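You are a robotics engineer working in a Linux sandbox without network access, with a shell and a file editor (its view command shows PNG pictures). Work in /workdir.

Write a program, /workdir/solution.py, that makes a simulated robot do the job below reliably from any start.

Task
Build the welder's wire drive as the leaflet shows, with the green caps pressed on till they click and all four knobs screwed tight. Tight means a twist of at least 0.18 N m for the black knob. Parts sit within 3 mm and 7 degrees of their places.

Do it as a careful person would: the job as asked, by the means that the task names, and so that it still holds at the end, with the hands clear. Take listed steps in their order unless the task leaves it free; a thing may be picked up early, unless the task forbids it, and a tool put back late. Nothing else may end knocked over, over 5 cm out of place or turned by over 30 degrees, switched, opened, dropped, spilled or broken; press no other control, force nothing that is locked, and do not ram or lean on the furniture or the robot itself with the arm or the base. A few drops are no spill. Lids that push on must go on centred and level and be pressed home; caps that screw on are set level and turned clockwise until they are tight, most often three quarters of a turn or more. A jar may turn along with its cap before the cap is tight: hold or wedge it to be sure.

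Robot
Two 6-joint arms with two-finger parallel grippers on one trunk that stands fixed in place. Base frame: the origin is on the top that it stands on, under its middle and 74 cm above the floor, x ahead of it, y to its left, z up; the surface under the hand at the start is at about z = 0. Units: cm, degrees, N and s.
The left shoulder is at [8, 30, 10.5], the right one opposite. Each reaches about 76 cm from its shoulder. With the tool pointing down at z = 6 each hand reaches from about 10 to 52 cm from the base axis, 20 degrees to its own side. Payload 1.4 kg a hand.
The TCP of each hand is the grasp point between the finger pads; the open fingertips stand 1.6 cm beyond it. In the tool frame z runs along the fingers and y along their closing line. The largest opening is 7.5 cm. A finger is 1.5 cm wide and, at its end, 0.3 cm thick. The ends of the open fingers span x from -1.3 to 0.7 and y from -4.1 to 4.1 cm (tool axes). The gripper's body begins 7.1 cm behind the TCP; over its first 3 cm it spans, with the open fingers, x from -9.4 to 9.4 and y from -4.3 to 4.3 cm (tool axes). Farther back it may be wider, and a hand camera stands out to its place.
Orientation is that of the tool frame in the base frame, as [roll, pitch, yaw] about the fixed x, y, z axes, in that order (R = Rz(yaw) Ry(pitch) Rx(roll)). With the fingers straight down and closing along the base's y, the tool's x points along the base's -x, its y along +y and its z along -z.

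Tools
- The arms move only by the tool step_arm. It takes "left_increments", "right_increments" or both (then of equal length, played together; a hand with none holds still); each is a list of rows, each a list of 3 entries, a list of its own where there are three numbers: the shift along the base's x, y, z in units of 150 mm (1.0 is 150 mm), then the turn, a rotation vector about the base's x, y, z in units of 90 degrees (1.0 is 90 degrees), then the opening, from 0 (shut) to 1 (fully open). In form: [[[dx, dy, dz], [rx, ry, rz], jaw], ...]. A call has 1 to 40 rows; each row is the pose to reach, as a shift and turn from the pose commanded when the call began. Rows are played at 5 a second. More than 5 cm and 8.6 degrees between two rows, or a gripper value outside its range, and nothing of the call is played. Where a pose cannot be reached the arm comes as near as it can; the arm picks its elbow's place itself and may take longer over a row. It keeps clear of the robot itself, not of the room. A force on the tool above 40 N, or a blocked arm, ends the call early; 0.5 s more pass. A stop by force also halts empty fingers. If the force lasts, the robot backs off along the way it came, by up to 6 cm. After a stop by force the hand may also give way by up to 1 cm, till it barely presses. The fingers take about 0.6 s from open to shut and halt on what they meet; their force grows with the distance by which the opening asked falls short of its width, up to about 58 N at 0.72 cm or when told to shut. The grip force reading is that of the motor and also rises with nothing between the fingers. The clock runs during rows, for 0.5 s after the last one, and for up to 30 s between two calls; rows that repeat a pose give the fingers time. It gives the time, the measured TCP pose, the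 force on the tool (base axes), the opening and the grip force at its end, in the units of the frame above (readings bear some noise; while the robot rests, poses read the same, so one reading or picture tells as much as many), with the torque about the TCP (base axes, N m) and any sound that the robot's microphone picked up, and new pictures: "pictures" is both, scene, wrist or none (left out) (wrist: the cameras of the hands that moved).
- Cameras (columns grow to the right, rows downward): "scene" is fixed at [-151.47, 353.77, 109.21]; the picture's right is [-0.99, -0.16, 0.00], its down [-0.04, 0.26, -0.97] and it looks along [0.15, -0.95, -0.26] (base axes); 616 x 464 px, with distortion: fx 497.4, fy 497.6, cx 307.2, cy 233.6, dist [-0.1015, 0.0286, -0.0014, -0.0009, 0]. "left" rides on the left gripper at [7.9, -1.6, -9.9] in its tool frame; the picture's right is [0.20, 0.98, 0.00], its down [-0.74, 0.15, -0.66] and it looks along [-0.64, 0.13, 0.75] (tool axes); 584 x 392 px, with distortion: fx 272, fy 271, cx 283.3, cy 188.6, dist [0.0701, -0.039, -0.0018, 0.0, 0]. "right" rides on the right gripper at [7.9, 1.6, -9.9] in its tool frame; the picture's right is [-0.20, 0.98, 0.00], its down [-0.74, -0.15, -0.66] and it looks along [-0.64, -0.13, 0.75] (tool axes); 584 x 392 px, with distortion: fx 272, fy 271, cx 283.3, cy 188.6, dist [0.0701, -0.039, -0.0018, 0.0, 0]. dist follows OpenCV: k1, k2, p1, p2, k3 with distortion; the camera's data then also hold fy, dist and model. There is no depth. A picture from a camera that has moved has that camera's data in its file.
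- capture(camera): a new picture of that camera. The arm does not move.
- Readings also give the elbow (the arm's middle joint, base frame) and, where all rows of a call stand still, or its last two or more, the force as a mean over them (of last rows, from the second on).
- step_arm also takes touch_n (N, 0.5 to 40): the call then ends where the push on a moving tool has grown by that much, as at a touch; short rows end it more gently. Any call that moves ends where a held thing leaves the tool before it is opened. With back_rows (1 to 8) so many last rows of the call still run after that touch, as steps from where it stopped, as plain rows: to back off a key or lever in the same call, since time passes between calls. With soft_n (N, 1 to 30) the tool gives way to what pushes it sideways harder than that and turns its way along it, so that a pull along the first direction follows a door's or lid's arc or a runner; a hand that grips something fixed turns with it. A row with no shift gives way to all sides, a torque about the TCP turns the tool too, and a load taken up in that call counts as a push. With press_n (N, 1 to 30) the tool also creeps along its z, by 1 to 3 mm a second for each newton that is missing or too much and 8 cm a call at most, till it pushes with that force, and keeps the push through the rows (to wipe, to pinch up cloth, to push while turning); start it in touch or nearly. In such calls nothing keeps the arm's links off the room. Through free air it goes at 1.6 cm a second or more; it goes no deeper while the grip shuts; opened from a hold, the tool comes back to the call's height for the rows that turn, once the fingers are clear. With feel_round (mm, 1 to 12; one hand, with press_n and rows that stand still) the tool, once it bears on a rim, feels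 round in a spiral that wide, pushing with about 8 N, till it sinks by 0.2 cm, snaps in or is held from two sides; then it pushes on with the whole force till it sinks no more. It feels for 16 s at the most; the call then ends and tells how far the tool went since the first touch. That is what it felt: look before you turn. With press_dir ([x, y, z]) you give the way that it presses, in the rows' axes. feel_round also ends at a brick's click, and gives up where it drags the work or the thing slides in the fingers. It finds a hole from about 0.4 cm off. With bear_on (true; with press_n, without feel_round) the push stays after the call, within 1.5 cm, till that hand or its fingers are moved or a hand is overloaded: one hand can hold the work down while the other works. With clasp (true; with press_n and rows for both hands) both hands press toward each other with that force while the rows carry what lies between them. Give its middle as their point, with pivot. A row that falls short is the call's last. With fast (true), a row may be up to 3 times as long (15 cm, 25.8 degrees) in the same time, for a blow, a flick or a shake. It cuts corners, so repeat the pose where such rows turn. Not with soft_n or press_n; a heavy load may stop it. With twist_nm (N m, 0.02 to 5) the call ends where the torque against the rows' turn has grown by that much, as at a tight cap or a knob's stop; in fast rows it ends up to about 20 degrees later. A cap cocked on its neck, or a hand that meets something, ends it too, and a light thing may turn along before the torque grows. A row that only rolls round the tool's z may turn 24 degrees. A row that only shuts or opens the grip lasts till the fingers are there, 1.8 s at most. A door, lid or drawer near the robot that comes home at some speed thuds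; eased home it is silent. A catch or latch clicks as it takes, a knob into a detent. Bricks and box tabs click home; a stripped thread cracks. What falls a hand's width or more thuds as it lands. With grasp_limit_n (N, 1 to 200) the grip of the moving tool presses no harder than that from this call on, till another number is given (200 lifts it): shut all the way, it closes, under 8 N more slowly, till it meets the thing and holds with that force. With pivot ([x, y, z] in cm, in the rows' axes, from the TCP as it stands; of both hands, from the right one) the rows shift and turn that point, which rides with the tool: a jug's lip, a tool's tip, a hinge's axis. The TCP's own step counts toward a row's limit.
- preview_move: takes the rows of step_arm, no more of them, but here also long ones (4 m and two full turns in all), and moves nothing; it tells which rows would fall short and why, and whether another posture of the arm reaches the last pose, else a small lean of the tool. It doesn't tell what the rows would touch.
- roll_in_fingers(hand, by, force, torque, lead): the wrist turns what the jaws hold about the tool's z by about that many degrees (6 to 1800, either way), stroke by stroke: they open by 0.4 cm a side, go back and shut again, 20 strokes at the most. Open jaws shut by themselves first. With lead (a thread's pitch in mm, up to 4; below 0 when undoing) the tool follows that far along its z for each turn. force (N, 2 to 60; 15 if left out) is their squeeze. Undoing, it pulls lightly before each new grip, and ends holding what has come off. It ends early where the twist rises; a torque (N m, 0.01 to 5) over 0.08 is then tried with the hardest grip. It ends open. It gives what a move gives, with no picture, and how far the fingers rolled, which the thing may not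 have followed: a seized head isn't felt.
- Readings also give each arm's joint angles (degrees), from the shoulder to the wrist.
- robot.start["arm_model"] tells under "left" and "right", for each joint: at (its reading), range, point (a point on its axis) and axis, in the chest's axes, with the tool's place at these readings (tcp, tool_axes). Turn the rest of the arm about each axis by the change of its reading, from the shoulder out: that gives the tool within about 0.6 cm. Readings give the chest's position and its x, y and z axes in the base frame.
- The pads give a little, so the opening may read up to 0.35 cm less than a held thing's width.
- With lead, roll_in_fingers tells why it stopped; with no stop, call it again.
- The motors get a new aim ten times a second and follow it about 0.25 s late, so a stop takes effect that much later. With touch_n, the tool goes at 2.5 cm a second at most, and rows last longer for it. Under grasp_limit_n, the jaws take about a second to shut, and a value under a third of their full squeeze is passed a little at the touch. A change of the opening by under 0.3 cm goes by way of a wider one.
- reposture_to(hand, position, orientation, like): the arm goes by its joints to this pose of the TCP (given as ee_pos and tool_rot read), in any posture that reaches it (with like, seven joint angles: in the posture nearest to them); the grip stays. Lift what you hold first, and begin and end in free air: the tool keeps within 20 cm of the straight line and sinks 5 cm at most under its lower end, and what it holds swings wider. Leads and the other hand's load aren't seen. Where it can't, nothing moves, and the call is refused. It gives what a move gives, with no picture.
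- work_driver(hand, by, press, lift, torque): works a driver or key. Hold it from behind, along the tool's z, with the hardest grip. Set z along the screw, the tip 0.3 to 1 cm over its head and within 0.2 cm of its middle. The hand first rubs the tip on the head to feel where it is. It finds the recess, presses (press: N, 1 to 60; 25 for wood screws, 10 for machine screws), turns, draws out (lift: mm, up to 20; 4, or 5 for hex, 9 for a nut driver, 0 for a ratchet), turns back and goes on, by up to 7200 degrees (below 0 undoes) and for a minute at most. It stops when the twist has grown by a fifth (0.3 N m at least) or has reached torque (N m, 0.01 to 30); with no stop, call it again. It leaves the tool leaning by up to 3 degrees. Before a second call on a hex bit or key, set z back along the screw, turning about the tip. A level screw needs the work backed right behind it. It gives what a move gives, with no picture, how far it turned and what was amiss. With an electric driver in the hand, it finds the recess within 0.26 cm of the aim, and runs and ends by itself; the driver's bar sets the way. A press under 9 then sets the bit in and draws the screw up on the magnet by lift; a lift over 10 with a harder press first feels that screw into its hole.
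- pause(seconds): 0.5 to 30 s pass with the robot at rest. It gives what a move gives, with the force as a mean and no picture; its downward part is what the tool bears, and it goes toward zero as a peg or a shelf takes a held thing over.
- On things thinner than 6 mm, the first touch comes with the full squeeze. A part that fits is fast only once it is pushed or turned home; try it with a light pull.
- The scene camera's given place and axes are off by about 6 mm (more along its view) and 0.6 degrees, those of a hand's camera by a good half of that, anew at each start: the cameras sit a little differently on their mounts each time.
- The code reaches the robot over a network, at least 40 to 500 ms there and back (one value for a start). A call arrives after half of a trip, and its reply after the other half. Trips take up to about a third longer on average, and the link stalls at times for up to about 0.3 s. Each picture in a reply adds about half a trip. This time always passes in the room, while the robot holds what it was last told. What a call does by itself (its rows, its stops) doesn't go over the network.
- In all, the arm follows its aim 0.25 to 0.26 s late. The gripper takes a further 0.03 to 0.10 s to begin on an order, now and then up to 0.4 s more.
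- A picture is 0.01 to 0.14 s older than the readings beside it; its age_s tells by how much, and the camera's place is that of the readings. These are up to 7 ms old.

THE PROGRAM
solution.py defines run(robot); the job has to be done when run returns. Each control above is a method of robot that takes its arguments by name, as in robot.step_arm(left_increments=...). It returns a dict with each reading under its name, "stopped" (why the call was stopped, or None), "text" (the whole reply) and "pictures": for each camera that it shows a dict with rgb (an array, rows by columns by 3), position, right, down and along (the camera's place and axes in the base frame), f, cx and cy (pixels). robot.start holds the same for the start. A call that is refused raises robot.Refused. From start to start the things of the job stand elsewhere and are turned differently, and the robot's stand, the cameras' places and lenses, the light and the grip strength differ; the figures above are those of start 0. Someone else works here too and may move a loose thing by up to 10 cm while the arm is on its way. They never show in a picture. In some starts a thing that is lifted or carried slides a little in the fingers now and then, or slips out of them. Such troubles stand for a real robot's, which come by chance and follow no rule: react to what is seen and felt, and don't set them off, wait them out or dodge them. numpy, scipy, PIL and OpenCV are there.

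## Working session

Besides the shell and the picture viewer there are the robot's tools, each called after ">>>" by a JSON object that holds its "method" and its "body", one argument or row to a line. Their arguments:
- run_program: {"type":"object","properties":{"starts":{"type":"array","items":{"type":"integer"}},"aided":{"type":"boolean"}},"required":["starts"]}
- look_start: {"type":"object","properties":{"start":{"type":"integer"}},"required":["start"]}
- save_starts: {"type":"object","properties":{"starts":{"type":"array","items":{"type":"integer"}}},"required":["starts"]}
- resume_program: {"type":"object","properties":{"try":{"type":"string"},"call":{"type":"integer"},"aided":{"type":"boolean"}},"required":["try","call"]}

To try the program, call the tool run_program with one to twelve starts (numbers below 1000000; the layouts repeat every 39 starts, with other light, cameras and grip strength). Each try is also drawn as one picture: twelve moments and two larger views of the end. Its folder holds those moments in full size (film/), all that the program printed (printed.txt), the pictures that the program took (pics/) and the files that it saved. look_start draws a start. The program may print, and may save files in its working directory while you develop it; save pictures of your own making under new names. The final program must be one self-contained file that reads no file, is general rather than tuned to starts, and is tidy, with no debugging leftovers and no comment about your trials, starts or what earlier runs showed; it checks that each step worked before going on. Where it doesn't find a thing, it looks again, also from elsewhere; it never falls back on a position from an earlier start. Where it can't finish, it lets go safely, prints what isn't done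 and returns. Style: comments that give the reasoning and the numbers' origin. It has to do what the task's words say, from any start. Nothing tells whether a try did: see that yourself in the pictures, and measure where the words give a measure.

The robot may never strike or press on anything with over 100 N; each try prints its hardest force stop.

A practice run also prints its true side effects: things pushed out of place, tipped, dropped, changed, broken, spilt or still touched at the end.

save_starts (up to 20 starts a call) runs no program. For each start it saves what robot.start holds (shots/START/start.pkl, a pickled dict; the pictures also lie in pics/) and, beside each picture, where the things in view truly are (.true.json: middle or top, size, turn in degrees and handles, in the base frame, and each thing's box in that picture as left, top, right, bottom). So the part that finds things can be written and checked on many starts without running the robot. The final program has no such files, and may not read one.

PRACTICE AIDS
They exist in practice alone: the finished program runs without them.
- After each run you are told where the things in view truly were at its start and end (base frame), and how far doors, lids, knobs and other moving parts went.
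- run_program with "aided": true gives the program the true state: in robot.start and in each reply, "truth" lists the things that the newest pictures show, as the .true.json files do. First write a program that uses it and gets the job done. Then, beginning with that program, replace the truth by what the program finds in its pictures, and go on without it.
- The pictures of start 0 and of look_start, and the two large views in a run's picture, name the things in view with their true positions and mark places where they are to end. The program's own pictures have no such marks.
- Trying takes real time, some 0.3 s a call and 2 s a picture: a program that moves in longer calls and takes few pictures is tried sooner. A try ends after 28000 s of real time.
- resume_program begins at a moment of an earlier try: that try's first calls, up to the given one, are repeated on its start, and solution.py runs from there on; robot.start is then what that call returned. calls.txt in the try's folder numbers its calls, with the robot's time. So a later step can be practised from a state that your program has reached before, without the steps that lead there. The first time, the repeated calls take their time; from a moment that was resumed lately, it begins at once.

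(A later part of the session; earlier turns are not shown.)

```bash
cd /workdir && cat src/b_shape.py src/c_models.py src/d_view.py
```

```text
# ----------------------------------------------------------------------------
# Shapes: unions of convex solids. One model serves for seeing and for keeping clear.
# ----------------------------------------------------------------------------
def box(xs, ys, zs):
    return np.array(list(itertools.product(xs, ys, zs)), float)


def circle(radius, z, count=24):
    """A closed level outline round the z axis; the radius may vary from corner to corner."""
    turn = np.linspace(0, 2 * np.pi, count + 1)
    radius = np.resize(radius, count + 1)
    return np.stack([radius * np.cos(turn), radius * np.sin(turn), np.full(count + 1, z)], 1)


def lathed(profile, at=(0, 0, 0), axis=Z):
    """The corners of a round solid, from (radius, height) pairs."""
    count = 24 if max(radius for radius, _ in profile) > 0.6 else 14
    rings = np.vstack([circle(radius, z, count)[:-1] for radius, z in profile])
    return apply(pose(swing(Z, axis), at), rings)


def rod(radius, start, end, at=(0, 0, 0), axis=Z):
    return lathed([(radius, start), (radius, end)], at, axis)


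class Shape:
    """Convex solids, and lines drawn on their faces, with points sampled along all edges."""

    def __init__(self, solids, lines=(), step=0.2):
        self.solids = solids
        edges, planes = [], []
        for corners in solids:
            hull = ConvexHull(corners)
            normals = hull.equations[:, :3]
            planes.append(np.unique(hull.equations.round(4), axis=0))
            for face, opposite in np.argwhere(hull.neighbors > np.arange(len(normals))[:, None]):
                one, other = normals[face], normals[hull.neighbors[face, opposite]]
                if one @ other < 0.9999:
                    edges.append((*corners[np.delete(hull.simplices[face], opposite)], one, other))
        edges += [(a, b, normal, normal) for line, normal in lines for a, b in zip(line, line[1:])]
        self.planes = np.vstack(planes)
        self.firsts = np.cumsum([0] + [len(p) for p in planes[:-1]])
        start, end, one, other = np.array(edges).transpose(1, 0, 2)
        length = np.linalg.norm(end - start, axis=1)
        counts = np.maximum(np.round(length / step), 1).astype(int)
        edge = np.repeat(np.arange(len(edges)), counts)
        along = np.concatenate([(np.arange(n) + 0.5) / n for n in counts])
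        points = start[edge] + along[:, None] * (end - start)[edge]
        # An edge does not show where it is buried, or where another solid carries a face on flush.
        out, across = unit(one + other)[edge], unit(one - other)[edge]
        buried, covered, left, right = (self.distance(points + 0.02 * way) < -0.005
                                        for way in (0, out, across, -across))
        shown = ~buried & (covered | ~(left | right))
        self.points, edge = points[shown], edge[shown]
        self.strokes = ((end - start) / counts[:, None])[edge]
        self.sides = np.stack([one[edge], other[edge]])
        # The facets of a round solid meet at under 30 degrees and show only in its outline.
        bend = np.sum(one * other, axis=1)[edge]
        self.sharp = (bend < 0.86) | (bend > 0.9999)
        self.corners = np.vstack(solids)
        self.middle = (self.corners.min(0) + self.corners.max(0)) / 2
        self.radius = np.linalg.norm(self.corners - self.middle, axis=1).max()

    def distance(self, points):
        """How far outside the points are at least; below 0 inside."""
        heights = points @ self.planes[:, :3].T + self.planes[:, 3]
        return np.maximum.reduceat(heights, self.firsts, axis=1).min(1)

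    def hides(self, points, eye, grown=-0.03):
        """Whether the line from each point to the eye passes through the shape."""
        way = unit(points - eye)
        near = np.linalg.norm(np.cross(way, self.middle - eye), axis=1) < self.radius + 2 * abs(grown)
        start = points[near] @ self.planes[:, :3].T + self.planes[:, 3] - grown
        drop = start - (self.planes @ [*eye, 1] - grown) + 1e-12
        cut = start / drop
        enters = np.maximum.reduceat(np.where(drop > 0, cut, 0), self.firsts, axis=1)
        leaves = np.minimum.reduceat(np.where(drop < 0, cut, 1), self.firsts, axis=1)
        near[near] = (np.maximum(enters, 0) < np.minimum(leaves, 1)).any(1)
        return near

    def edges_from(self, eye):
        """The sample points that show as edges from there, with their strokes."""
        facing = np.sum(self.sides * (eye - self.points), axis=2) > 0
        chosen = np.flatnonzero((facing[0] != facing[1]) | (self.sharp & facing[0]))
        chosen = chosen[~self.hides(self.points[chosen], eye)]
        return self.points[chosen], self.strokes[chosen]


# ----------------------------------------------------------------------------
# The gripper, measured from its outline in the hand cameras. The left one mirrors the right.
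# ----------------------------------------------------------------------------
BLADE = np.vstack([box((-0.43, 0.63), (0, 0.26), [1.4]), box((-1.53, 0.62), (0, 0.48), [0.24]),
                   box((-2.46, 0.6), (0, 0.71), [-1.15])])
HEEL = np.vstack([BLADE[-4:], (-6.34, 0.35, -4.74), (-4.6, 2.2, -5.5), (-5.1, 1, -6.5)])
FINGERS = {
    1: [BLADE, np.vstack([HEEL, (0.61, 2.51, -5.5), (0.62, 0.43, -6.23), box((-5.1, 0.62), [2.49], [-6.23])]),
        box((-8, -2.8), (0, 2.5), (-7.8, -6.8))],
    -1: [BLADE, np.vstack([HEEL, (0.58, 2.33, -5), (0.36, 0.43, -6.93), box((-5.1, 0.36), [2.52], [-6.93])]),
         box((-1.79, 0.64), (-3.53, 1), (-7.3, -6.46))]}
RAIL = box((-8, 0.23), (-3.61, 3.61), (-9.7, -7.22))


@functools.lru_cache(maxsize=None)
def gripper(width, mirror):
    """The fingers at an opening, with their rail. Black on black, they show only in outline."""
    solids = [(solid + width / 2 * Y) * [1, side, 1] for side in FINGERS for solid in FINGERS[side]]
    shape = Shape([solid * [1, mirror, 1] for solid in solids + [RAIL]], step=0.3)
    shape.sharp[:] = False
    return shape


@functools.lru_cache(maxsize=None)
def hand_balls(width, mirror=0):
    """The whole hand as balls (x, y, z, radius): fine ones on the blades, coarse ones behind."""
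    finger = []
    for z in 1.35, 1.0, 0.55, 0, -0.7, -1.6, -2.8, -4.2, -5.8:
        radius = np.interp(z, (-5.5, -1.15, 1.4), (1.25, 0.36, 0.15))
        back = np.interp(z, (-4.74, -1.15, 1.4), (-6.34, -2.46, -0.55))
        finger += [(x, width / 2 + radius, z, radius) for x in np.linspace(back + 1.4 * radius, 0.65 - radius, 4)]
    rail = [(x, y, -8.3, 1.6) for x in (-7.9, -5.6, -3.2, -0.9) for y in (-2.9, 0, 2.9)]
    motor = [(-4.4, 0, z, 3.1) for z in (-12, -16)]
    camera = [(7.9, 1.6 * mirror, -10.3, 1.9), (5, mirror, -12, 1.6), (1.5, 0, -12.5, 1.6)]
    return np.vstack([finger, np.array(finger) * [1, -1, 1, 1], rail, motor, camera])


# ----------------------------------------------------------------------------
# The drive's body, measured in pictures. Its frame: the middle of the plate's top, x to the back.
# ----------------------------------------------------------------------------
PLATE_HEIGHT = 6.25
DRIVE_POST, PIVOT_POST, PINION_POST = np.array([(-2.44, 3.6, 0), (3.96, 8.21, 0), (-4.96, 0, 0)])
TENSIONER_FRAME, OUTER_FRAME, MIDDLE_FRAME = np.array([(4.68, 3.6, 0), (-0.54, 8, 0), (-0.54, 0, 0)])
ARM_HEADING = -123.0
SHOULDER, POST_TOP, PINION_POST_TOP = 2.55, 3.64, 2.21


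def ledge(half_length, inner, height):
    """A bar along x at y = inner, whose top slopes inward as a lead-in."""
    return np.vstack([box((-half_length, half_length), [inner], (0, height - 0.16)),
                      box((-half_length, half_length), [inner + 0.27], (0, height))])


def frame(at, half_x, half_y, height):
    bars = [ledge(half_x, half_y - 0.27, height), ledge(half_y, half_x - 0.27, height)]
    return [apply(pose(rot(Z, 90 * n), at), bars[n % 2]) for n in range(4)]


def body_solids():
    side = frame(OUTER_FRAME, 0.95, 1.35, 0.72) + frame(TENSIONER_FRAME, 1.67, 1.16, 0.46)
    for post in DRIVE_POST, PIVOT_POST:
        side += [rod(0.485, 0, SHOULDER, post), rod(0.37, SHOULDER, POST_TOP, post)]
    for turn in 0, 180:
        stop = pose(rot(Z, ARM_HEADING), PIVOT_POST) @ pose(rot(Z, turn), 2.2 * X)
        side.append(apply(stop, ledge(0.4, 0.9, 0.52)))
    middle = [box((-7.96, 7.94), (-10.45, 10.45), (-0.81, -0.1)), rod(0.485, 0, PINION_POST_TOP, PINION_POST)]
    return middle + frame(MIDDLE_FRAME, 0.95, 1.05, 0.72) + side + [solid * [1, -1, 1] for solid in side]


BODY = Shape(body_solids(), step=0.4)
HOUSING = Shape([box((-6.4, 6.4), (-7.8, 7.8), (-PLATE_HEIGHT, -0.8)), rod(2.22, 6, 11.3, -3.47 * Z, X)], step=2)
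BULK = Shape(BODY.solids[:1] + HOUSING.solids, step=2)


# ----------------------------------------------------------------------------
# The parts, measured likewise. Each stands upright on the origin, as it will sit on the body.
# ----------------------------------------------------------------------------
def bore(radius, top):
    return [(circle(radius, top), Z), (circle(radius, 0), -Z)]


def toothed(count, radius):
    root = radius - 0.31
    tooth = np.vstack([box([root - 0.04], (-0.18, 0.18), (0, 1.2)), box([radius], (-0.1, 0.1), (0, 1.2))])
    return [rod(root, 0, 1.2)] + [tooth @ rot(Z, 360 * n / count) for n in range(count)]


def nose(start, end, axis):
    return lathed([(0.29, start), (0.29, end - 0.4), (0.1, end)], 1.86 * Z, axis)


SHAPES = {
    "gear": Shape(toothed(24, 2.54), bore(0.54, 1.2)),
    "pinion": Shape(toothed(20, 2.12) + [rod(1.09, 1.2, 2.38)], bore(0.55, 2.38)),
    "arm": Shape([rod(1.1, 0, 2.5), np.vstack([box([0.5], (-0.8, 0.8), (0, 1.2)), rod(0.8, 0, 1.2, 5.5 * X)]),
                  lathed([(0.4, 1.2), (0.4, 3.23), (0.31, 3.35)], 5.5 * X)], bore(0.56, 2.5)),
    "tensioner": Shape([box((-1.29, 1.29), (-0.78, 0.78), (0, 2)), rod(0.22, -2.5, -1.29, 0.7 * Z, X),
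                        rod(0.48, 1.29, 2.4, 1.31 * Z, X), rod(0.72, 2.4, 3.15, 1.31 * Z, X)]),
    "yellow": Shape([box((-0.97, 0.97), (-0.57, 0.57), (0, 2.66)), rod(0.3, -1.5, -0.97, 1.86 * Z, X), nose(0.97, 2.45, X)]),
    "orange": Shape([box((-0.67, 0.67), (-0.57, 0.57), (0, 2.66)), nose(0.67, 1.48, X), nose(0.67, 1.48, -X)]),
    "steel": Shape([rod(1.85, 0, 0.46), rod(1.55, 0.1, 1.1), rod(1.85, 0.74, 1.2)], bore(0.56, 1.2)),
    "roller": Shape([rod(1.5, 0, 1.2)], bore(0.455, 1.2)),
    "cap": Shape([lathed([(0.785, 0), (0.785, 1.27), (0.4, 1.38)])], bore(0.4, 0)[1:]),
    "knob": Shape([rod(0.89, 0, 0.5), np.vstack([circle(radius, z, 28)[:-1] for radius, z in (
        (1.15, 0.5), ((1.43, 1.34, 1.3, 1.34), 0.68), ((1.43, 1.34, 1.3, 1.34), 1.55), (1.15, 1.8))])],
        bore(0.39, 1.8) + bore(0.55, 1.8))}

ROUND = ("gear", "pinion", "steel", "roller", "cap", "knob")
# The sides that can face up when a part lies loose; the first is as it is built in.
UPS = {"gear": [Z], "steel": [Z], "roller": [Z], "pinion": [Z, -Z], "cap": [Z, Y, -Z], "knob": [Z, Y, -Z],
       "orange": [Z, Y, -Z], "yellow": [Z, Y, -Y, -Z], "tensioner": [Z, Y, -Y, -Z], "arm": [Z, Y, -Y, -Z]}
# Where fingers may pinch: (point between them, closing line, width, that point's x on the pad and depth from the tip, cost).
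# The heights keep the tips off the floor and above the frames. Pinches along x serve to right a lying part.
PINCHES = {
    **{kind: [(z * Z, Y, width, (0, 0.35), cost) for z, cost in ((0.65, 0), (0.9, 0.4))]
       for kind, width in (("gear", 4.9), ("steel", 3.7), ("roller", 3.0))},
    "pinion": [(0.65 * Z, Y, 4.1, (0, 0.35), 0.1), (1.9 * Z, Y, 2.2, (0, 0.4), 0)],
    "cap": [(0.75 * Z, Y, 1.6, (0, 0.4), 0), (0.9 * Z, Y, 1.6, (0, 0.3), 0.4), (0.5 * Z, Y, 1.6, (0, 0.3), 0.8)],
    "knob": [(1.1 * Z, Y, 2.8, (0, 0.6), 0), (1.1 * Z, Y, 2.8, (0, 0.35), 0.3)],
    "arm": [(1.9 * Z, rot(Z, turn) @ Y, 2.2, (0, 0.45), 0.3) for turn in (-60, -30, 30, 60, 90)] + [(1.5 * Z, Y, 2.2, (0, 0.7), 0)],
    **{kind: [(z * Z, Y, width, (0, 0.6), 0), (end, X, length, (-0.35, 0.42), 1.5), (end, X, length, (0.3, 0.28), 2.5)]
       for kind, z, width, end, length in (("tensioner", 1.5, 1.6, (0.33, 0, 0.85), 5.7), ("yellow", 1.9, 1.2, (0.48, 0, 1.86), 4.0),
                                           ("orange", 1.9, 1.2, (0, 0, 1.86), 3.0))}}


@functools.lru_cache(maxsize=None)
def rests(kind):
    """The part's poses at rest on the plane z = 0: on that face of its hull which brings its mass lowest."""
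    shape = SHAPES[kind]
    mass = np.average([(s.min(0) + s.max(0)) / 2 for s in shape.solids], 0, [ConvexHull(s).volume for s in shape.solids])
    faces, poses = ConvexHull(shape.corners).equations, []
    for up in UPS[kind]:
        face = max(faces[faces[:, :3] @ up < -0.97], key=lambda face: face @ [*mass, 1])
        R = swing(up if kind in ROUND else -face[:3], Z)
        poses.append(pose(R, -R @ shape.middle * [1, 1, 0] - (shape.corners @ R[2]).min() * Z))
    return np.array(poses)


def spins(step, span=360):
    return np.array([pose(rot(Z, turn)) for turn in np.arange(0, span, step)])


def likenesses(kind):
    """The turns about its upright axis that leave a part as it was."""
    return spins(15 if kind in ROUND else 180 if kind == "orange" else 360)


# ----------------------------------------------------------------------------
# Pictures, and fitting a shape's edges to them.
# ----------------------------------------------------------------------------
def moved(T, change, about):
    """T after a small move: a turn (last three numbers) about a point, then a shift."""
    return shifted(turned(T, rot(change[3:]), about), change[:3])


def spread_of(shift, turn, arm=(0, 0, 0)):
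    """Columns of one-sigma moves: shifts, and turns about a point that lies `arm` behind the thing."""
    spread = np.eye(6)
    spread[:3, 3:] = np.radians(np.cross(np.eye(3), arm).T)
    return spread * np.r_[np.broadcast_to(shift, 3), np.broadcast_to(turn, 3)]


# Colours as log(red / green) and log(blue / green), measured in pictures. Shade hardly changes these ratios.
COLOURS = np.array([(-0.2, -0.1), (0.25, -0.42), (-0.03, 0.03), (-0.79, -0.52), (-0.34, 0.55), (1.1, -0.15),
                    (0.15, -1.0), (0.56, -0.73), (0.17, -0.73)], np.float32)
MAT, WOOD, GREY, GREEN, BLUE, RED, YELLOW, ORANGE, BRASS, HIDDEN = range(10)


def disc(radius):
    return cv2.getStructuringElement(cv2.MORPH_ELLIPSE, (2 * int(radius) + 1,) * 2)


def grown(mask, radius):
    return cv2.dilate(mask.astype(np.uint8), disc(radius)) > 0


def opened(mask, radius):
    """The mask without all that is thinner than a disc."""
    return grown(~grown(~mask, radius), radius)


def painted(size, polygons):
    """A mask of that width and height with the hulls of these sets of pixels filled."""
    mask = np.zeros(tuple(size)[::-1], np.uint8)
    for pixels in polygons:
        cv2.fillConvexPoly(mask, cv2.convexHull(np.round(pixels * 16).astype(np.int32)), 1, shift=4)
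    return mask > 0


def patches(mask):
    """The number of each cell's connected patch, and that patch's area."""
    _, numbers, stats, _ = cv2.connectedComponentsWithStats(mask.astype(np.uint8), connectivity=4)
    return numbers, stats[numbers, cv2.CC_STAT_AREA] * mask


class Match:
    """A fitted pose, its information matrix, and how much of the edge length was found."""

    def __init__(self, T, information=None, support=0.0, length=0.0):
        self.T, self.information, self.support, self.length = T, information, support, length


class View:
    """A picture with the pose of its camera."""

    def __init__(self, picture, camera):
        self.camera = camera
        self.focal = np.array([picture["f"], picture["fy"]])
        self.centre = np.array([picture["cx"], picture["cy"]])
        self.lens = picture["dist"]
        self.rgb = cv2.GaussianBlur(np.asarray(picture["rgb"], np.float32), (0, 0), 0.6)
        self.size = np.array(self.rgb.shape[1::-1])
        self.slopes = [cv2.Scharr(self.rgb, -1, *order, scale=1 / 32) for order in ((1, 0), (0, 1))]
        self.grain = float(np.median(np.linalg.norm(self.slopes[0][::4, ::4], axis=2)))

    @property
    def eye(self):
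        return self.camera[:3, 3]

    def seen_from(self, camera):
        view = copy.copy(self)
        view.camera = camera
        return view

    def ratios(self):
        logs = np.log(self.rgb + 4)  # the offset keeps the grain of black things from looking like colour
        return logs[..., ::2] - logs[..., 1:2]

    def colours(self, hidden):
        """The nearest colour of each pixel, or HIDDEN where that mask is set."""
        nearest = np.argmax(self.ratios @ COLOURS.T - np.sum(COLOURS ** 2, 1) / 2, 2)
        return np.where(hidden, HIDDEN, nearest).astype(np.uint8)

    def silhouette(self, shape, T):
        return painted(self.size, [self.project(apply(T, solid)) for solid in shape.solids])

    def sample(self, image, points, outside):
        pixels = np.round(self.project(points)).astype(int)
        inside = np.clip(pixels, 0, self.size - 1)
        return np.where((inside == pixels).all(-1), image[inside[..., 1], inside[..., 0]], outside)

    def scale(self, point):
        """Pixels to a cm at that point."""
        return self.focal[0] / max((point - self.eye) @ self.camera[:3, 2], 1.0)

    def at_height(self, pixel, z):
        ray = self.rays(pixel)
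        return self.eye + ray * (z - self.eye[2]) / min(ray[2], -0.01)

    def distort(self, flat):
        k1, k2, p1, p2, k3 = self.lens
        x, y = flat[..., 0], flat[..., 1]
        r2 = np.minimum(x * x + y * y, 2.0)  # beyond the picture's corners the series folds back
        scale = 1 + r2 * (k1 + r2 * (k2 + r2 * k3))
        return np.stack([x * scale + 2 * p1 * x * y + p2 * (r2 + 2 * x * x),
                         y * scale + 2 * p2 * x * y + p1 * (r2 + 2 * y * y)], -1)

    def project(self, points):
        local = (points - self.eye) @ self.camera[:3, :3]
        flat = np.clip(local[..., :2] / np.maximum(local[..., 2:], 1e-3), -5, 5)
        return self.distort(flat) * self.focal + self.centre

    def rays(self, pixels):
        flat = seen = (np.asarray(pixels, float) - self.centre) / self.focal
        for _ in range(4):
            flat = flat + seen - self.distort(flat)
        return unit(np.concatenate([flat, np.ones_like(flat[..., :1])], -1)) @ self.camera[:3, :3].T

    def shows(self, points, blockers=(), border=3):
        """Which points lie in the picture and behind none of the (shape, pose, margin) blockers."""
        pixels = self.project(points)
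        shown = ((pixels > border) & (pixels < self.size - 1 - border)).all(1)
        for shape, T, margin in blockers:
            back = inv(T)
            shown[shown] = ~shape.hides(apply(back, points[shown]), apply(back, self.eye), margin)
        return shown

    def outline(self, shape, T, blockers):
        """The visible edge samples: their points, pixels, normals and lengths in pixels."""
        points, strokes = shape.edges_from(apply(inv(T), self.eye))
        points, strokes = apply(T, points), strokes @ T[:3, :3].T
        shown = self.shows(points, blockers)
        pixels = self.project(points[shown])
        along = self.project(points[shown] + strokes[shown]) - pixels
        return points[shown], pixels, unit(along)[:, ::-1] * [1, -1], np.linalg.norm(along, axis=1)

    def crossings(self, pixels, normals, reach):
        """Offsets and strengths (0 to 1) of the clearest edges that cross each search line."""
        offsets = np.arange(-reach - 0.5, reach + 0.6, 0.5)
        grid = (pixels[:, None] + normals[:, None] * offsets[:, None]).astype(np.float32)
        dx, dy = (cv2.remap(slope, grid, None, cv2.INTER_CUBIC) for slope in self.slopes)
        nx, ny = normals.T.astype(np.float32)[:, :, None, None]
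        across = np.linalg.norm(dx * nx + dy * ny, axis=2)
        along = np.linalg.norm(dx * ny - dy * nx, axis=2)[:, 1:-1]
        before, here, after = across[:, :-2], across[:, 1:-1], across[:, 2:]
        # An edge counts by how far it stands out of the grain and of the shading at that brightness.
        bright = cv2.remap(self.rgb, grid, None, cv2.INTER_LINEAR).mean(2)[:, 1:-1]
        clear = np.maximum(here - along - self.grain, 0) * ((here > before) & (here >= after))
        strength = clear / (clear + 1.5 + self.grain + 0.05 * bright)
        exact = offsets[1:-1] + 0.25 * (after - before) / np.maximum(2 * here - before - after, 1e-6)
        best = np.argsort(-strength, axis=1)[:, :min(2 + int(reach / 3), 7)]
        return np.take_along_axis(exact, best, 1), np.take_along_axis(strength, best, 1)

    def fit(self, shape, T, spread, blockers=()):
        """Lay a shape's edges on the picture's, from the guess T with the doubts `spread`.

        The first round searches the whole range of doubt from many random starts; later rounds
        only polish. Each sample is drawn softly to the edges near it, so gaps and clutter do no harm.
        """
        about = apply(T, shape.middle)
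        count = spread.shape[1]
        state = np.zeros(count)
        for first in (True, False, False):
            change = spread @ state
            points, pixels, normals, lengths = self.outline(shape, moved(T, change, about), blockers)
            if len(points) < 8:
                return Match(T)
            push = np.stack([np.sum((self.project(points + 0.01 * axis) - pixels) * normals, 1) * 100
                             for axis in (X, Y, Z)], 1)
            effect = np.hstack([push, np.radians(np.cross(points - about - change[:3], push))])
            lever = effect @ spread
            reach = np.clip(2.5 * np.median(np.linalg.norm(lever, axis=1)) + 2, 3, 30) if first else 3
            offsets, strengths = self.crossings(pixels, normals, reach)
            weights = lengths / 5  # errors along an edge are alike over about five pixels

            def pull(steps, blur):
                misses = (offsets - (steps @ lever.T)[..., None]).astype(np.float32)
                return strengths * np.exp(-np.minimum(0.5 * (misses / np.float32(blur)) ** 2, 30))

            def merit(steps, blur):
                return np.log(0.15 + pull(steps, blur).max(2)) @ weights - 0.5 * np.sum((state + steps) ** 2, 1)

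            steps, blur = np.zeros((1, count)), max(reach / 7, 1.0)
            if reach > 3:
                steps = np.vstack([steps, np.random.default_rng(0).normal(size=(int(30 * reach), count))])
                steps = steps[np.argsort(-merit(steps, blur))[:int(reach)]]
            for blur in np.geomspace(blur, 0.7, 9 if first else 4):
                shares = pull(steps, blur)
                shares *= (weights / (0.15 + shares.sum(2)))[..., None] / blur ** 2
                stiffness = (lever.T * shares.sum(2)[:, None]) @ lever + np.eye(count)
                force = np.sum(shares * offsets, 2) @ lever - state
                steps = np.linalg.solve(stiffness, force[..., None])[..., 0]
            best = np.argmax(merit(steps, 0.8))
            state = state + steps[best]
        found = pull(steps[best][None], 1.0)[0].max(1)
        return Match(moved(T, spread @ state, about), (effect.T * shares[best].sum(1)) @ effect,
                     float(found @ lengths / lengths.sum()), float(lengths.sum()))
```

```bash
cd /workdir && cat src/f_find.py src/g_bench.py
```

```text
# ----------------------------------------------------------------------------
# Finding things in a picture: first by colour and silhouette, then exactly by their edges.
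# ----------------------------------------------------------------------------
# The colours of each family of look-alikes, with its kinds.
FAMILIES = (((BLUE,), ("arm",)), ((RED,), ("tensioner",)), ((GREEN,), ("cap",)),
            ((YELLOW, ORANGE, BRASS), ("yellow", "orange", "pinion")), ((GREY,), ("gear", "steel", "roller", "knob")))
FAMILY = {kind: family for family in FAMILIES for kind in family[1]}
COLOURED = {"arm": 2, "tensioner": 1}  # these have bare metal or black after so many solids


class Part:
    """A part at the pose T, last measured from `distance` away."""

    def __init__(self, kind, T, distance=0.0, score=1.0):
        self.kind, self.T, self.distance, self.score = kind, T, distance, score
        self.failures = 0

    @property
    def shape(self):
        return SHAPES[self.kind]

    @property
    def middle(self):
        return apply(self.T, self.shape.middle)

    @property
    def rest(self):
        return int(np.argmax(rests(self.kind)[:, 2, :3] @ self.T[2, :3]))


def find_body(view, fingers):
    """Search a picture for the plate, a grey oblong with bare table round it, and fit the body there."""
    step = 0.5
    plane = grid(*(np.arange(-50, 50, step) + at for at in view.eye[:2]), [PLATE_HEIGHT])[:, :, 0]
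    colours = view.sample(view.colours(grown(view.silhouette(*fingers[:2]), 5)), plane, HIDDEN)
    grey, other = colours == GREY, (colours != GREY) & (colours != HIDDEN)
    evidence = (0.3 * grey - other).astype(np.float32)
    offsets, guesses = grid(*[np.arange(-34, 35) * step] * 2, [0])[:, :, 0], []
    for turn in range(-90, 90, 6):
        outside = (abs(offsets @ rot(Z, turn)) - BODY.solids[0].max(0))[..., :2].max(2)
        template = np.where(outside < 0, 1, -1.0 * (outside < 3)).astype(np.float32)
        _, score, _, (column, row) = cv2.minMaxLoc(cv2.matchTemplate(evidence, template, cv2.TM_CCORR))
        guesses.append((score, turn, plane[row + 34, column + 34]))
    score, turn, middle = max(guesses, key=lambda guess: guess[0])
    if score < 560:  # a whole plate scores 1400; the corner of a larger grey thing gets a third of that
        return Match(None)
    # The arm's errors mostly misjudge the distance. The oblong fits either way round; the posts do not.
    spread = np.c_[spread_of(0.4, 3), np.r_[0.05 * (middle - view.eye), 0, 0, 0]]
    matches = [view.fit(BODY, pose(rot(Z, turn + half), middle), spread, [fingers]) for half in (0, 180)]
    return view.fit(BODY, max(matches, key=lambda match: match.support).T, spread / 2, [fingers])


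def family_mask(colours, family):
    """The pixels of a family's colours, with bores, inserts and highlights filled in."""
    mask = np.isin(colours, family[0])
    if BRASS in family[0]:
        mask |= (colours == WOOD) & (patches(colours == WOOD)[1] < 900)  # pale brass has the colour of wood
    return grown(opened(mask | (patches(~mask)[1] < 900), 1), 1) & (colours != HIDDEN)


def thick_points(mask):
    """The middles of a mask's blobs with their half thickness in pixels, the thickest first."""
    depth = cv2.distanceTransform(np.pad(mask, 1).astype(np.uint8), cv2.DIST_L2, 5)[1:-1, 1:-1]
    rows, columns = np.nonzero((depth >= cv2.dilate(depth, disc(6))) & (depth > 2.5))
    points = []
    for n in np.argsort(-depth[rows, columns]):
        pixel = np.array([columns[n], rows[n]], float)
        if all(norm(pixel - other) > 1.5 * half for other, half in points):
            points.append((pixel, depth[rows[n], columns[n]]))
    return points


class Blob:
    """A blob with its surroundings at 8 pixels a cm, to lay silhouettes on."""

    HALF = 64  # pixels; enough for the longest part

    def __init__(self, view, colours, own, pixel, reach, point):
        numbers, _ = patches(own & painted(view.size, [pixel + circle(reach, 0)[:, :2]]))
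        members = np.argwhere(numbers == numbers[int(pixel[1]), int(pixel[0])])
        self.pixel, self.size = members.mean(0)[::-1], len(members) ** 0.5
        self.view, self.zoom = view, 8 / view.scale(point)
        layers = np.dstack([own, own | (colours == GREY), colours != HIDDEN]).astype(np.float32)
        warp = np.c_[self.zoom * np.eye(2), self.HALF - self.zoom * self.pixel]
        self.layers = cv2.warpAffine(layers, warp, (2 * self.HALF + 1,) * 2)

    def masks(self, kind, T):
        """The coloured area and the whole silhouette of a part, in a square round the blob's centroid."""
        view, shape = self.view, SHAPES[kind]
        pixels = np.clip((view.project(apply(T, shape.corners)) - self.pixel) * self.zoom, -self.HALF, self.HALF)
        half = int(abs(pixels).max()) + 6
        polygons = np.split(pixels + half, np.cumsum([len(solid) for solid in shape.solids[:-1]]))
        count, size = COLOURED.get(kind, len(polygons)), (2 * half + 1,) * 2
        coloured, plain = painted(size, polygons[:count]), painted(size, polygons[count:])
        # The plain solids hide the coloured ones if they are on the camera's side.
        in_front = T[:3, 0] @ (view.eye - T[:3, 3]) > 0 and (coloured & ~plain).any()
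        return coloured & ~plain if in_front else coloured, coloured | plain

    def overlap(self, kind, T):
        """Overlap over union of a part laid on the blob's centroid, and the pixel that its middle then has."""
        coloured, whole = self.masks(kind, T)
        offset = len(whole) // 2 - np.argwhere(coloured).mean(0)[::-1]
        own, solid, shown = cv2.getRectSubPix(self.layers, whole.shape, tuple(self.HALF + offset)).transpose(2, 0, 1)
        rim = grown(whole, 5) & ~whole
        union = whole.sum() + 2 * own[rim].sum() + 0.7 * (1 - shown[rim]).sum()
        return np.where(coloured, own, solid)[whole].sum() / union, self.pixel + offset / self.zoom

    def odds(self, part, match):
        """The log odds that the blob is this fitted part. The weights are a logistic fit to labelled pictures."""
        coloured, whole = self.masks(part.kind, part.T)
        own, solid, shown = cv2.getRectSubPix(self.layers, whole.shape, (self.HALF, self.HALF)).transpose(2, 0, 1)
        near = grown(whole, 1)
        filled, spilt = np.where(coloured, own, solid)[whole].mean(), own[grown(whole, 5) & ~near].mean()
        brass = np.clip(brassiness(self.view, part.T) - 0.15, -0.15, 0.15) if part.kind == "knob" else 0
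        return (16 * (filled - spilt) - 2 * shown[near & ~whole].mean() + match.support * (18.6 + match.length / self.size)
                + 21 * brass - 2.8 * (part.rest > 0) - 20.4)


def likely_kinds(view, colours, kinds, pixel, half):
    """Narrow a family down by the tint within `half` pixels of a blob's middle."""
    inner = painted(view.size, [pixel + circle(0.85 * half, 0)[:, :2]])
    red, blue = view.ratios[inner].T
    if "orange" in kinds:
        return ["orange"] if np.median(red) > -0.47 * np.median(blue) else ["yellow", "pinion"]
    if "knob" in kinds and (colours <= WOOD).any():
        table = np.median((view.rgb[..., 1] / np.where(colours == WOOD, 1.25, 1))[colours <= WOOD])
        light = np.median(view.rgb[inner]) / table
        return ["gear"] * int(light > 0.9) + ["steel"] * int(light > 0.55) + ["knob", "roller"] * int(light < 0.95)
    return kinds


def brassiness(view, T):
    """How clearly a knob at that pose shows its brass thread, which a black roller lacks."""
    facing = T[:3, 2] @ unit(view.eye - T[:3, 3])
    ring, around = (view.sample(view.ratios @ [1, -1], apply(T, circle(radius, 1.8 * (facing > 0))), 0) for radius in (0.47, 0.85))
    return np.median(ring) - np.median(around)


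# ----------------------------------------------------------------------------
# The bench: a map of the bare table, the drive's body and the parts.
# ----------------------------------------------------------------------------
BOARD_HEIGHT = 0.9
PLATE_REACH = BODY.corners.max(0)
CELL = 0.4
CELLS = grid(np.arange(-40, 85, CELL), np.arange(-110, 110, CELL), [0])[:, :, 0]


def depth_in(mask):
    """How far each cell lies inside the mask, in cm; below 0 outside."""
    inside, outside = (cv2.distanceTransform(side.astype(np.uint8), cv2.DIST_L2, 5) for side in (mask, ~mask))
    return CELL * np.clip(np.where(mask, inside - 0.5, 0.5 - outside), -200, 200)


def cells_round(points):
    """The cells in the hull of these points."""
    return painted(CELLS.shape[1::-1], [(points - CELLS[0, 0])[:, 1::-1] / CELL])


def cell_of(points):
    index = np.clip(np.round((points - CELLS[0, 0])[..., :2] / CELL), 0, np.array(CELLS.shape[:2]) - 1).astype(int)
    return index[..., 0], index[..., 1]


class Floor:
    """What has been seen of the table. Whatever has not been seen bare is taken for an obstacle."""

    def __init__(self):
        self.mat, self.wood, self.looked = np.zeros((3, *CELLS.shape[:2]), np.float32)
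        self.bare = np.zeros(CELLS.shape[:2], bool)
        self.unknown = ~self.bare
        self.board = self.blocked = self.tall = self.beyond = depth_in(self.bare)

    def enter(self, view, colours):
        strong = grown(opened((colours > GREY) & (colours < HIDDEN), 4), 8)  # fringes of these may pass for wood
        bare = opened(colours <= WOOD, 3) & ~strong
        colours = np.where(bare | (colours == HIDDEN), colours, GREY)
        distance = np.linalg.norm(CELLS - view.eye, axis=2)
        near = (distance < 60) & ((CELLS - view.eye) @ view.camera[:3, 2] > 0.55 * distance)
        low, high = (view.sample(colours, CELLS[near] + z * Z, HIDDEN) for z in (0, BOARD_HEIGHT))
        weight = (35 / distance[near]) ** 4  # near pictures are both sharper and better placed
        self.mat[near] += weight * ((low == MAT) | (high == MAT))
        self.wood[near] += weight * ((low == WOOD) & (high == WOOD))
        self.looked[near] += np.minimum(weight, 1.5) * (low != HIDDEN)
        self.bare[near] |= low == MAT

    def digest(self, home, explained):
        """Turn the votes into distance maps. `home` is the robot's own room; `explained` cells bear known things."""
        numbers, areas = patches(opened(self.wood > self.mat, 2))
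        board = np.zeros_like(self.bare)
        for number in np.unique(numbers[areas * CELL ** 2 > 120]):
            board |= cells_round(CELLS[numbers == number])
        self.board = depth_in(opened(board & (self.wood >= self.mat), 1))
        free = self.bare | (self.board > -1.2) & ((self.wood > 0) | (self.board < 0)) | explained
        free = patches(free)[1] * CELL ** 2 > 100
        self.unknown = opened(~free, 1)
        self.blocked = depth_in(opened(~free, 3))
        self.tall = depth_in(opened(~(free | home), 3))
        self.beyond = depth_in(~cells_round(CELLS[opened(free & self.bare, 6) | home]))

    def height(self, point):
        return BOARD_HEIGHT * (self.board[cell_of(point)] > 0)

    def above_ground(self, points, margin=0.0):
        """The distance to the table and to the boards, which are taken to be wider by the margin."""
        return np.minimum(points[..., 2], np.maximum(-self.board[cell_of(points)] - margin, points[..., 2] - BOARD_HEIGHT))

    def from_obstacles(self, points):
        """The distance to all unknown ground, which is taken to rise from its rim at 60 degrees, like the leaflet.

        In the robot's own room nothing is taller than 11 cm, or the hands could not have started there.
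        Beyond all the table seen there may be a wall.
        """
        cell, z = cell_of(points), points[..., 2]
        low, tall = (np.maximum(-depth[cell], 0.5 * (z - 1.5) - 0.87 * depth[cell]) for depth in (self.blocked, self.tall))
        return np.minimum(np.minimum(np.maximum(low, z - 11), tall), -self.beyond[cell])


class Bench:
    def __init__(self, arms):
        self.arms, self.floor = arms, Floor()
        self.body, self.loose, self.built = None, [], []

    def things(self, but=None):
        """The (shape, pose) of all known things."""
        body = [] if self.body is None else [(BODY, self.body), (HOUSING, self.body)]
        return body + [(part.shape, part.T) for part in self.loose + self.built if part is not but]

    def blockers(self, arm, view, but=None):
        return [arm.fingers(view)] + [(shape, T, -0.05) for shape, T in self.things(but)]

    def digest(self):
        # The robot's room reaches as far as its hands stand at the start, and as wide as they are when rolled.
        home = np.vstack([apply(arm.calibration.stand, arm.model.base + box((-35, 44), (-12, 12), [0])) for arm in self.arms])
        explained = cells_round(apply(self.body, box((-11, 13), (-13, 13), [0])))
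        for part in self.loose:
            explained |= cells_round(part.middle + circle(part.shape.radius + 0.8, 0))
        self.floor.digest(cells_round(home), explained)

    def robot_balls(self, arm):
        """What this arm could meet of the robot: its own foot, the other arm and the mast behind and between them."""
        other = self.arms[arm is self.arms[0]]
        mast = (arm.base + other.base) / 2 - 6 * X + np.arange(3, 60, 4)[:, None] * Z
        links, radii = other.link_balls(other.aim)
        hand = apply(other.calibration.forward(other.aim), [(0, 0, -2), (-5, 0, -8), (5, 0, -10)])
        balls = (*np.c_[arm.link_balls(arm.aim)][:2], *np.c_[links, radii + 1.5])
        return np.array([*balls, *((*p, 6.5) for p in hand), *((*p, 3.5) for p in mast)])

    def clearance(self, arm, points, but=None, reach=4.0):
        """The distance from each point to all but the ground, exact up to `reach`."""
        flat = points.reshape(-1, 3)
        clear = self.floor.from_obstacles(flat)
        low, high = flat.min(0), flat.max(0)
        for ball in self.robot_balls(arm):
            if norm(np.clip(ball[:3], low, high) - ball[:3]) < ball[3] + reach:
                clear = np.minimum(clear, np.linalg.norm(flat - ball[:3], axis=1) - ball[3])
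        for shape, T in self.things(but):
            middle = apply(T, shape.middle)
            if norm(np.clip(middle, low, high) - middle) < shape.radius + reach:
                local = apply(inv(T), flat)
                near = (abs(local - shape.middle) < shape.corners.max(0) - shape.middle + reach).all(1)
                clear[near] = np.minimum(clear[near], shape.distance(local[near]))
        return clear.reshape(points.shape[:-1])

    def ground(self, view, pixel, height, on_plate=False):
        """Where a pixel's ray meets something `height` above the plate, or above a board or the table."""
        level = PLATE_HEIGHT + 0.3 if on_plate else self.floor.height(view.at_height(pixel, BOARD_HEIGHT / 2 + height))
        return view.at_height(pixel, level + height)

    def lies(self, view, pixel, kind, on_plate):
        """All ways in which such a part can lie at that pixel: flat, or tipped over the edge of a board."""
        shape = SHAPES[kind]
        for rest in rests(kind):
            height = apply(rest, shape.middle)[2]
            point = self.ground(view, pixel, height, on_plate)
            stands = [pose(None, point - height * Z)]
            if abs(self.floor.board[cell_of(point)] + shape.radius / 2) < shape.radius / 2 + 0.8:
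                around = circle(1.5, 0, 8)[:-1]
                tip = rot(unit(np.cross(self.floor.board[cell_of(point + around)] @ around, Z)), min(42 / shape.radius, 28))
                stands.append(pose(tip, view.at_height(pixel, height + 0.5) - height * tip[:, 2]))
            step = 360 if kind in ROUND and abs(rest[2, 2]) > 0.9 else 15
            for stand in stands:
                yield from stand @ spins(step, 180 if kind == "orange" and abs(rest[2, 2]) > 0.9 else 360) @ rest

    def measure(self, arm, view, part, but=None, shift=0.2, turn=7.0):
        """Fit a part's edges. Its distance is the most doubtful; it can lean only at a board's edge or on the body."""
        uneven = abs(self.floor.board[cell_of(part.middle)]) < part.shape.radius + 0.8 or part.middle[2] > 5
        lean = turn if uneven else 1.0
        spread = np.c_[spread_of(shift, (lean, lean, turn)), np.r_[0.3 * unit(part.middle - view.eye), 0, 0, 0]]
        return view.fit(part.shape, part.T, spread, self.blockers(arm, view, but or part))

    def identify(self, arm, blob, kinds, known, on_plate):
        """The part that best explains a blob, or None. Silhouettes make a short list; edges decide."""
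        view, best = blob.view, []
        guesses = [(*blob.overlap(kind, T), kind, T) for kind in kinds for T in self.lies(view, blob.pixel, kind, on_plate)]
        guesses.sort(key=lambda guess: -guess[0])
        for score, pixel, kind, T in itertools.takewhile(lambda guess: guess[0] > max(0.55, guesses[0][0] - 0.15), guesses):
            part = Part(kind, T, score=score)
            rivals = [other for other in best if other.kind == kind and other.rest == part.rest]
            if len(rivals) < 2 + 2 * (kind in ("orange", "yellow")) and all(gap(other.T, T)[1] > 25 or kind in ROUND for other in rivals):
                part.T = shifted(T, view.at_height(pixel, part.middle[2]) - part.middle)
                best.append(part)
        best += [Part(known.kind, known.T)] if known else []
        for part in best:
            match = self.measure(arm, view, part, known)
            part.T, part.distance = match.T, norm(part.middle - view.eye)
            part.score = blob.odds(part, match)
        return max((part for part in best if part.score > 0), key=lambda part: part.score, default=None)

    def notice(self, arm, view, anew=None):
        """Bring the map and the loose parts up to date from a picture. The part `anew` is measured in any case."""
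        hidden = view.silhouette(*arm.fingers(view)[:2])
        for part in self.built + [arm.held] * bool(arm.held):
            hidden |= view.silhouette(part.shape, part.T)
        on_body = view.colours(grown(hidden, 5))
        body = grown(view.silhouette(BODY, self.body) | view.silhouette(HOUSING, self.body), 3)
        on_table = np.where(body & (on_body == GREY), HIDDEN, on_body)
        self.floor.enter(view, on_table)
        self.digest()
        taken = np.zeros_like(hidden)
        for family in FAMILIES:
            own = family_mask(on_table, family) & ~taken
            for part in [part for part in self.loose if part.kind in family[1]]:
                area = view.silhouette(part.shape, part.T)
                shown = view.shows(apply(part.T, part.shape.corners), [(BULK, self.body, 0)]).mean()
                if shown < 0.8 or np.mean(on_body[area] != HIDDEN) < 0.7:
                    continue
                distance = norm(part.middle - view.eye)
                if distance < 1.3 * part.distance + 15 and own[grown(area, 3)].mean() < 0.08:
                    self.loose.remove(part)
                elif distance > 0.8 * part.distance and own[area].mean() > 0.45 and part is not anew:
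                    taken |= grown(area, 2)
            for pixel, half in thick_points(own):
                bare = np.mean(on_table[painted(view.size, [pixel + circle(2 * half + 6, 0)[:, :2]]) & ~own] <= WOOD)
                on_plate = bare < 0.25 and (abs(apply(inv(self.body), self.ground(view, pixel, 0.8, True))) < PLATE_REACH).all()
                point, colours = self.ground(view, pixel, 0.8, on_plate), on_body if on_plate else on_table
                if (taken[int(pixel[1]), int(pixel[0])] or norm(point - view.eye) > 52
                        or not 0.35 < half / view.scale(point) < 3.3 or bare < 0.25 and not on_plate):
                    continue
                known = min((part for part in self.loose if part.kind in family[1]
                             and norm(np.cross(part.middle - point, view.rays(pixel))) < part.shape.radius + 0.7),
                            key=lambda part: norm(part.middle - point), default=None)
                # Grey parts are round, and may touch other grey things in the picture.
                blob = Blob(view, colours, own, pixel, half * (1.5 if GREY in family[0] else 9), point)
                found = self.identify(arm, blob, likely_kinds(view, colours, family[1], pixel, half), known, on_plate)
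                if found:
                    taken |= grown(view.silhouette(found.shape, found.T), 2)
                    if known is None:
                        self.loose.append(found)
                    elif found.distance < 1.2 * known.distance or known is anew or norm(found.middle - known.middle) > 1.5:
                        known.kind, known.T, known.distance, known.score = found.kind, found.T, found.distance, found.score
        self.digest()
```

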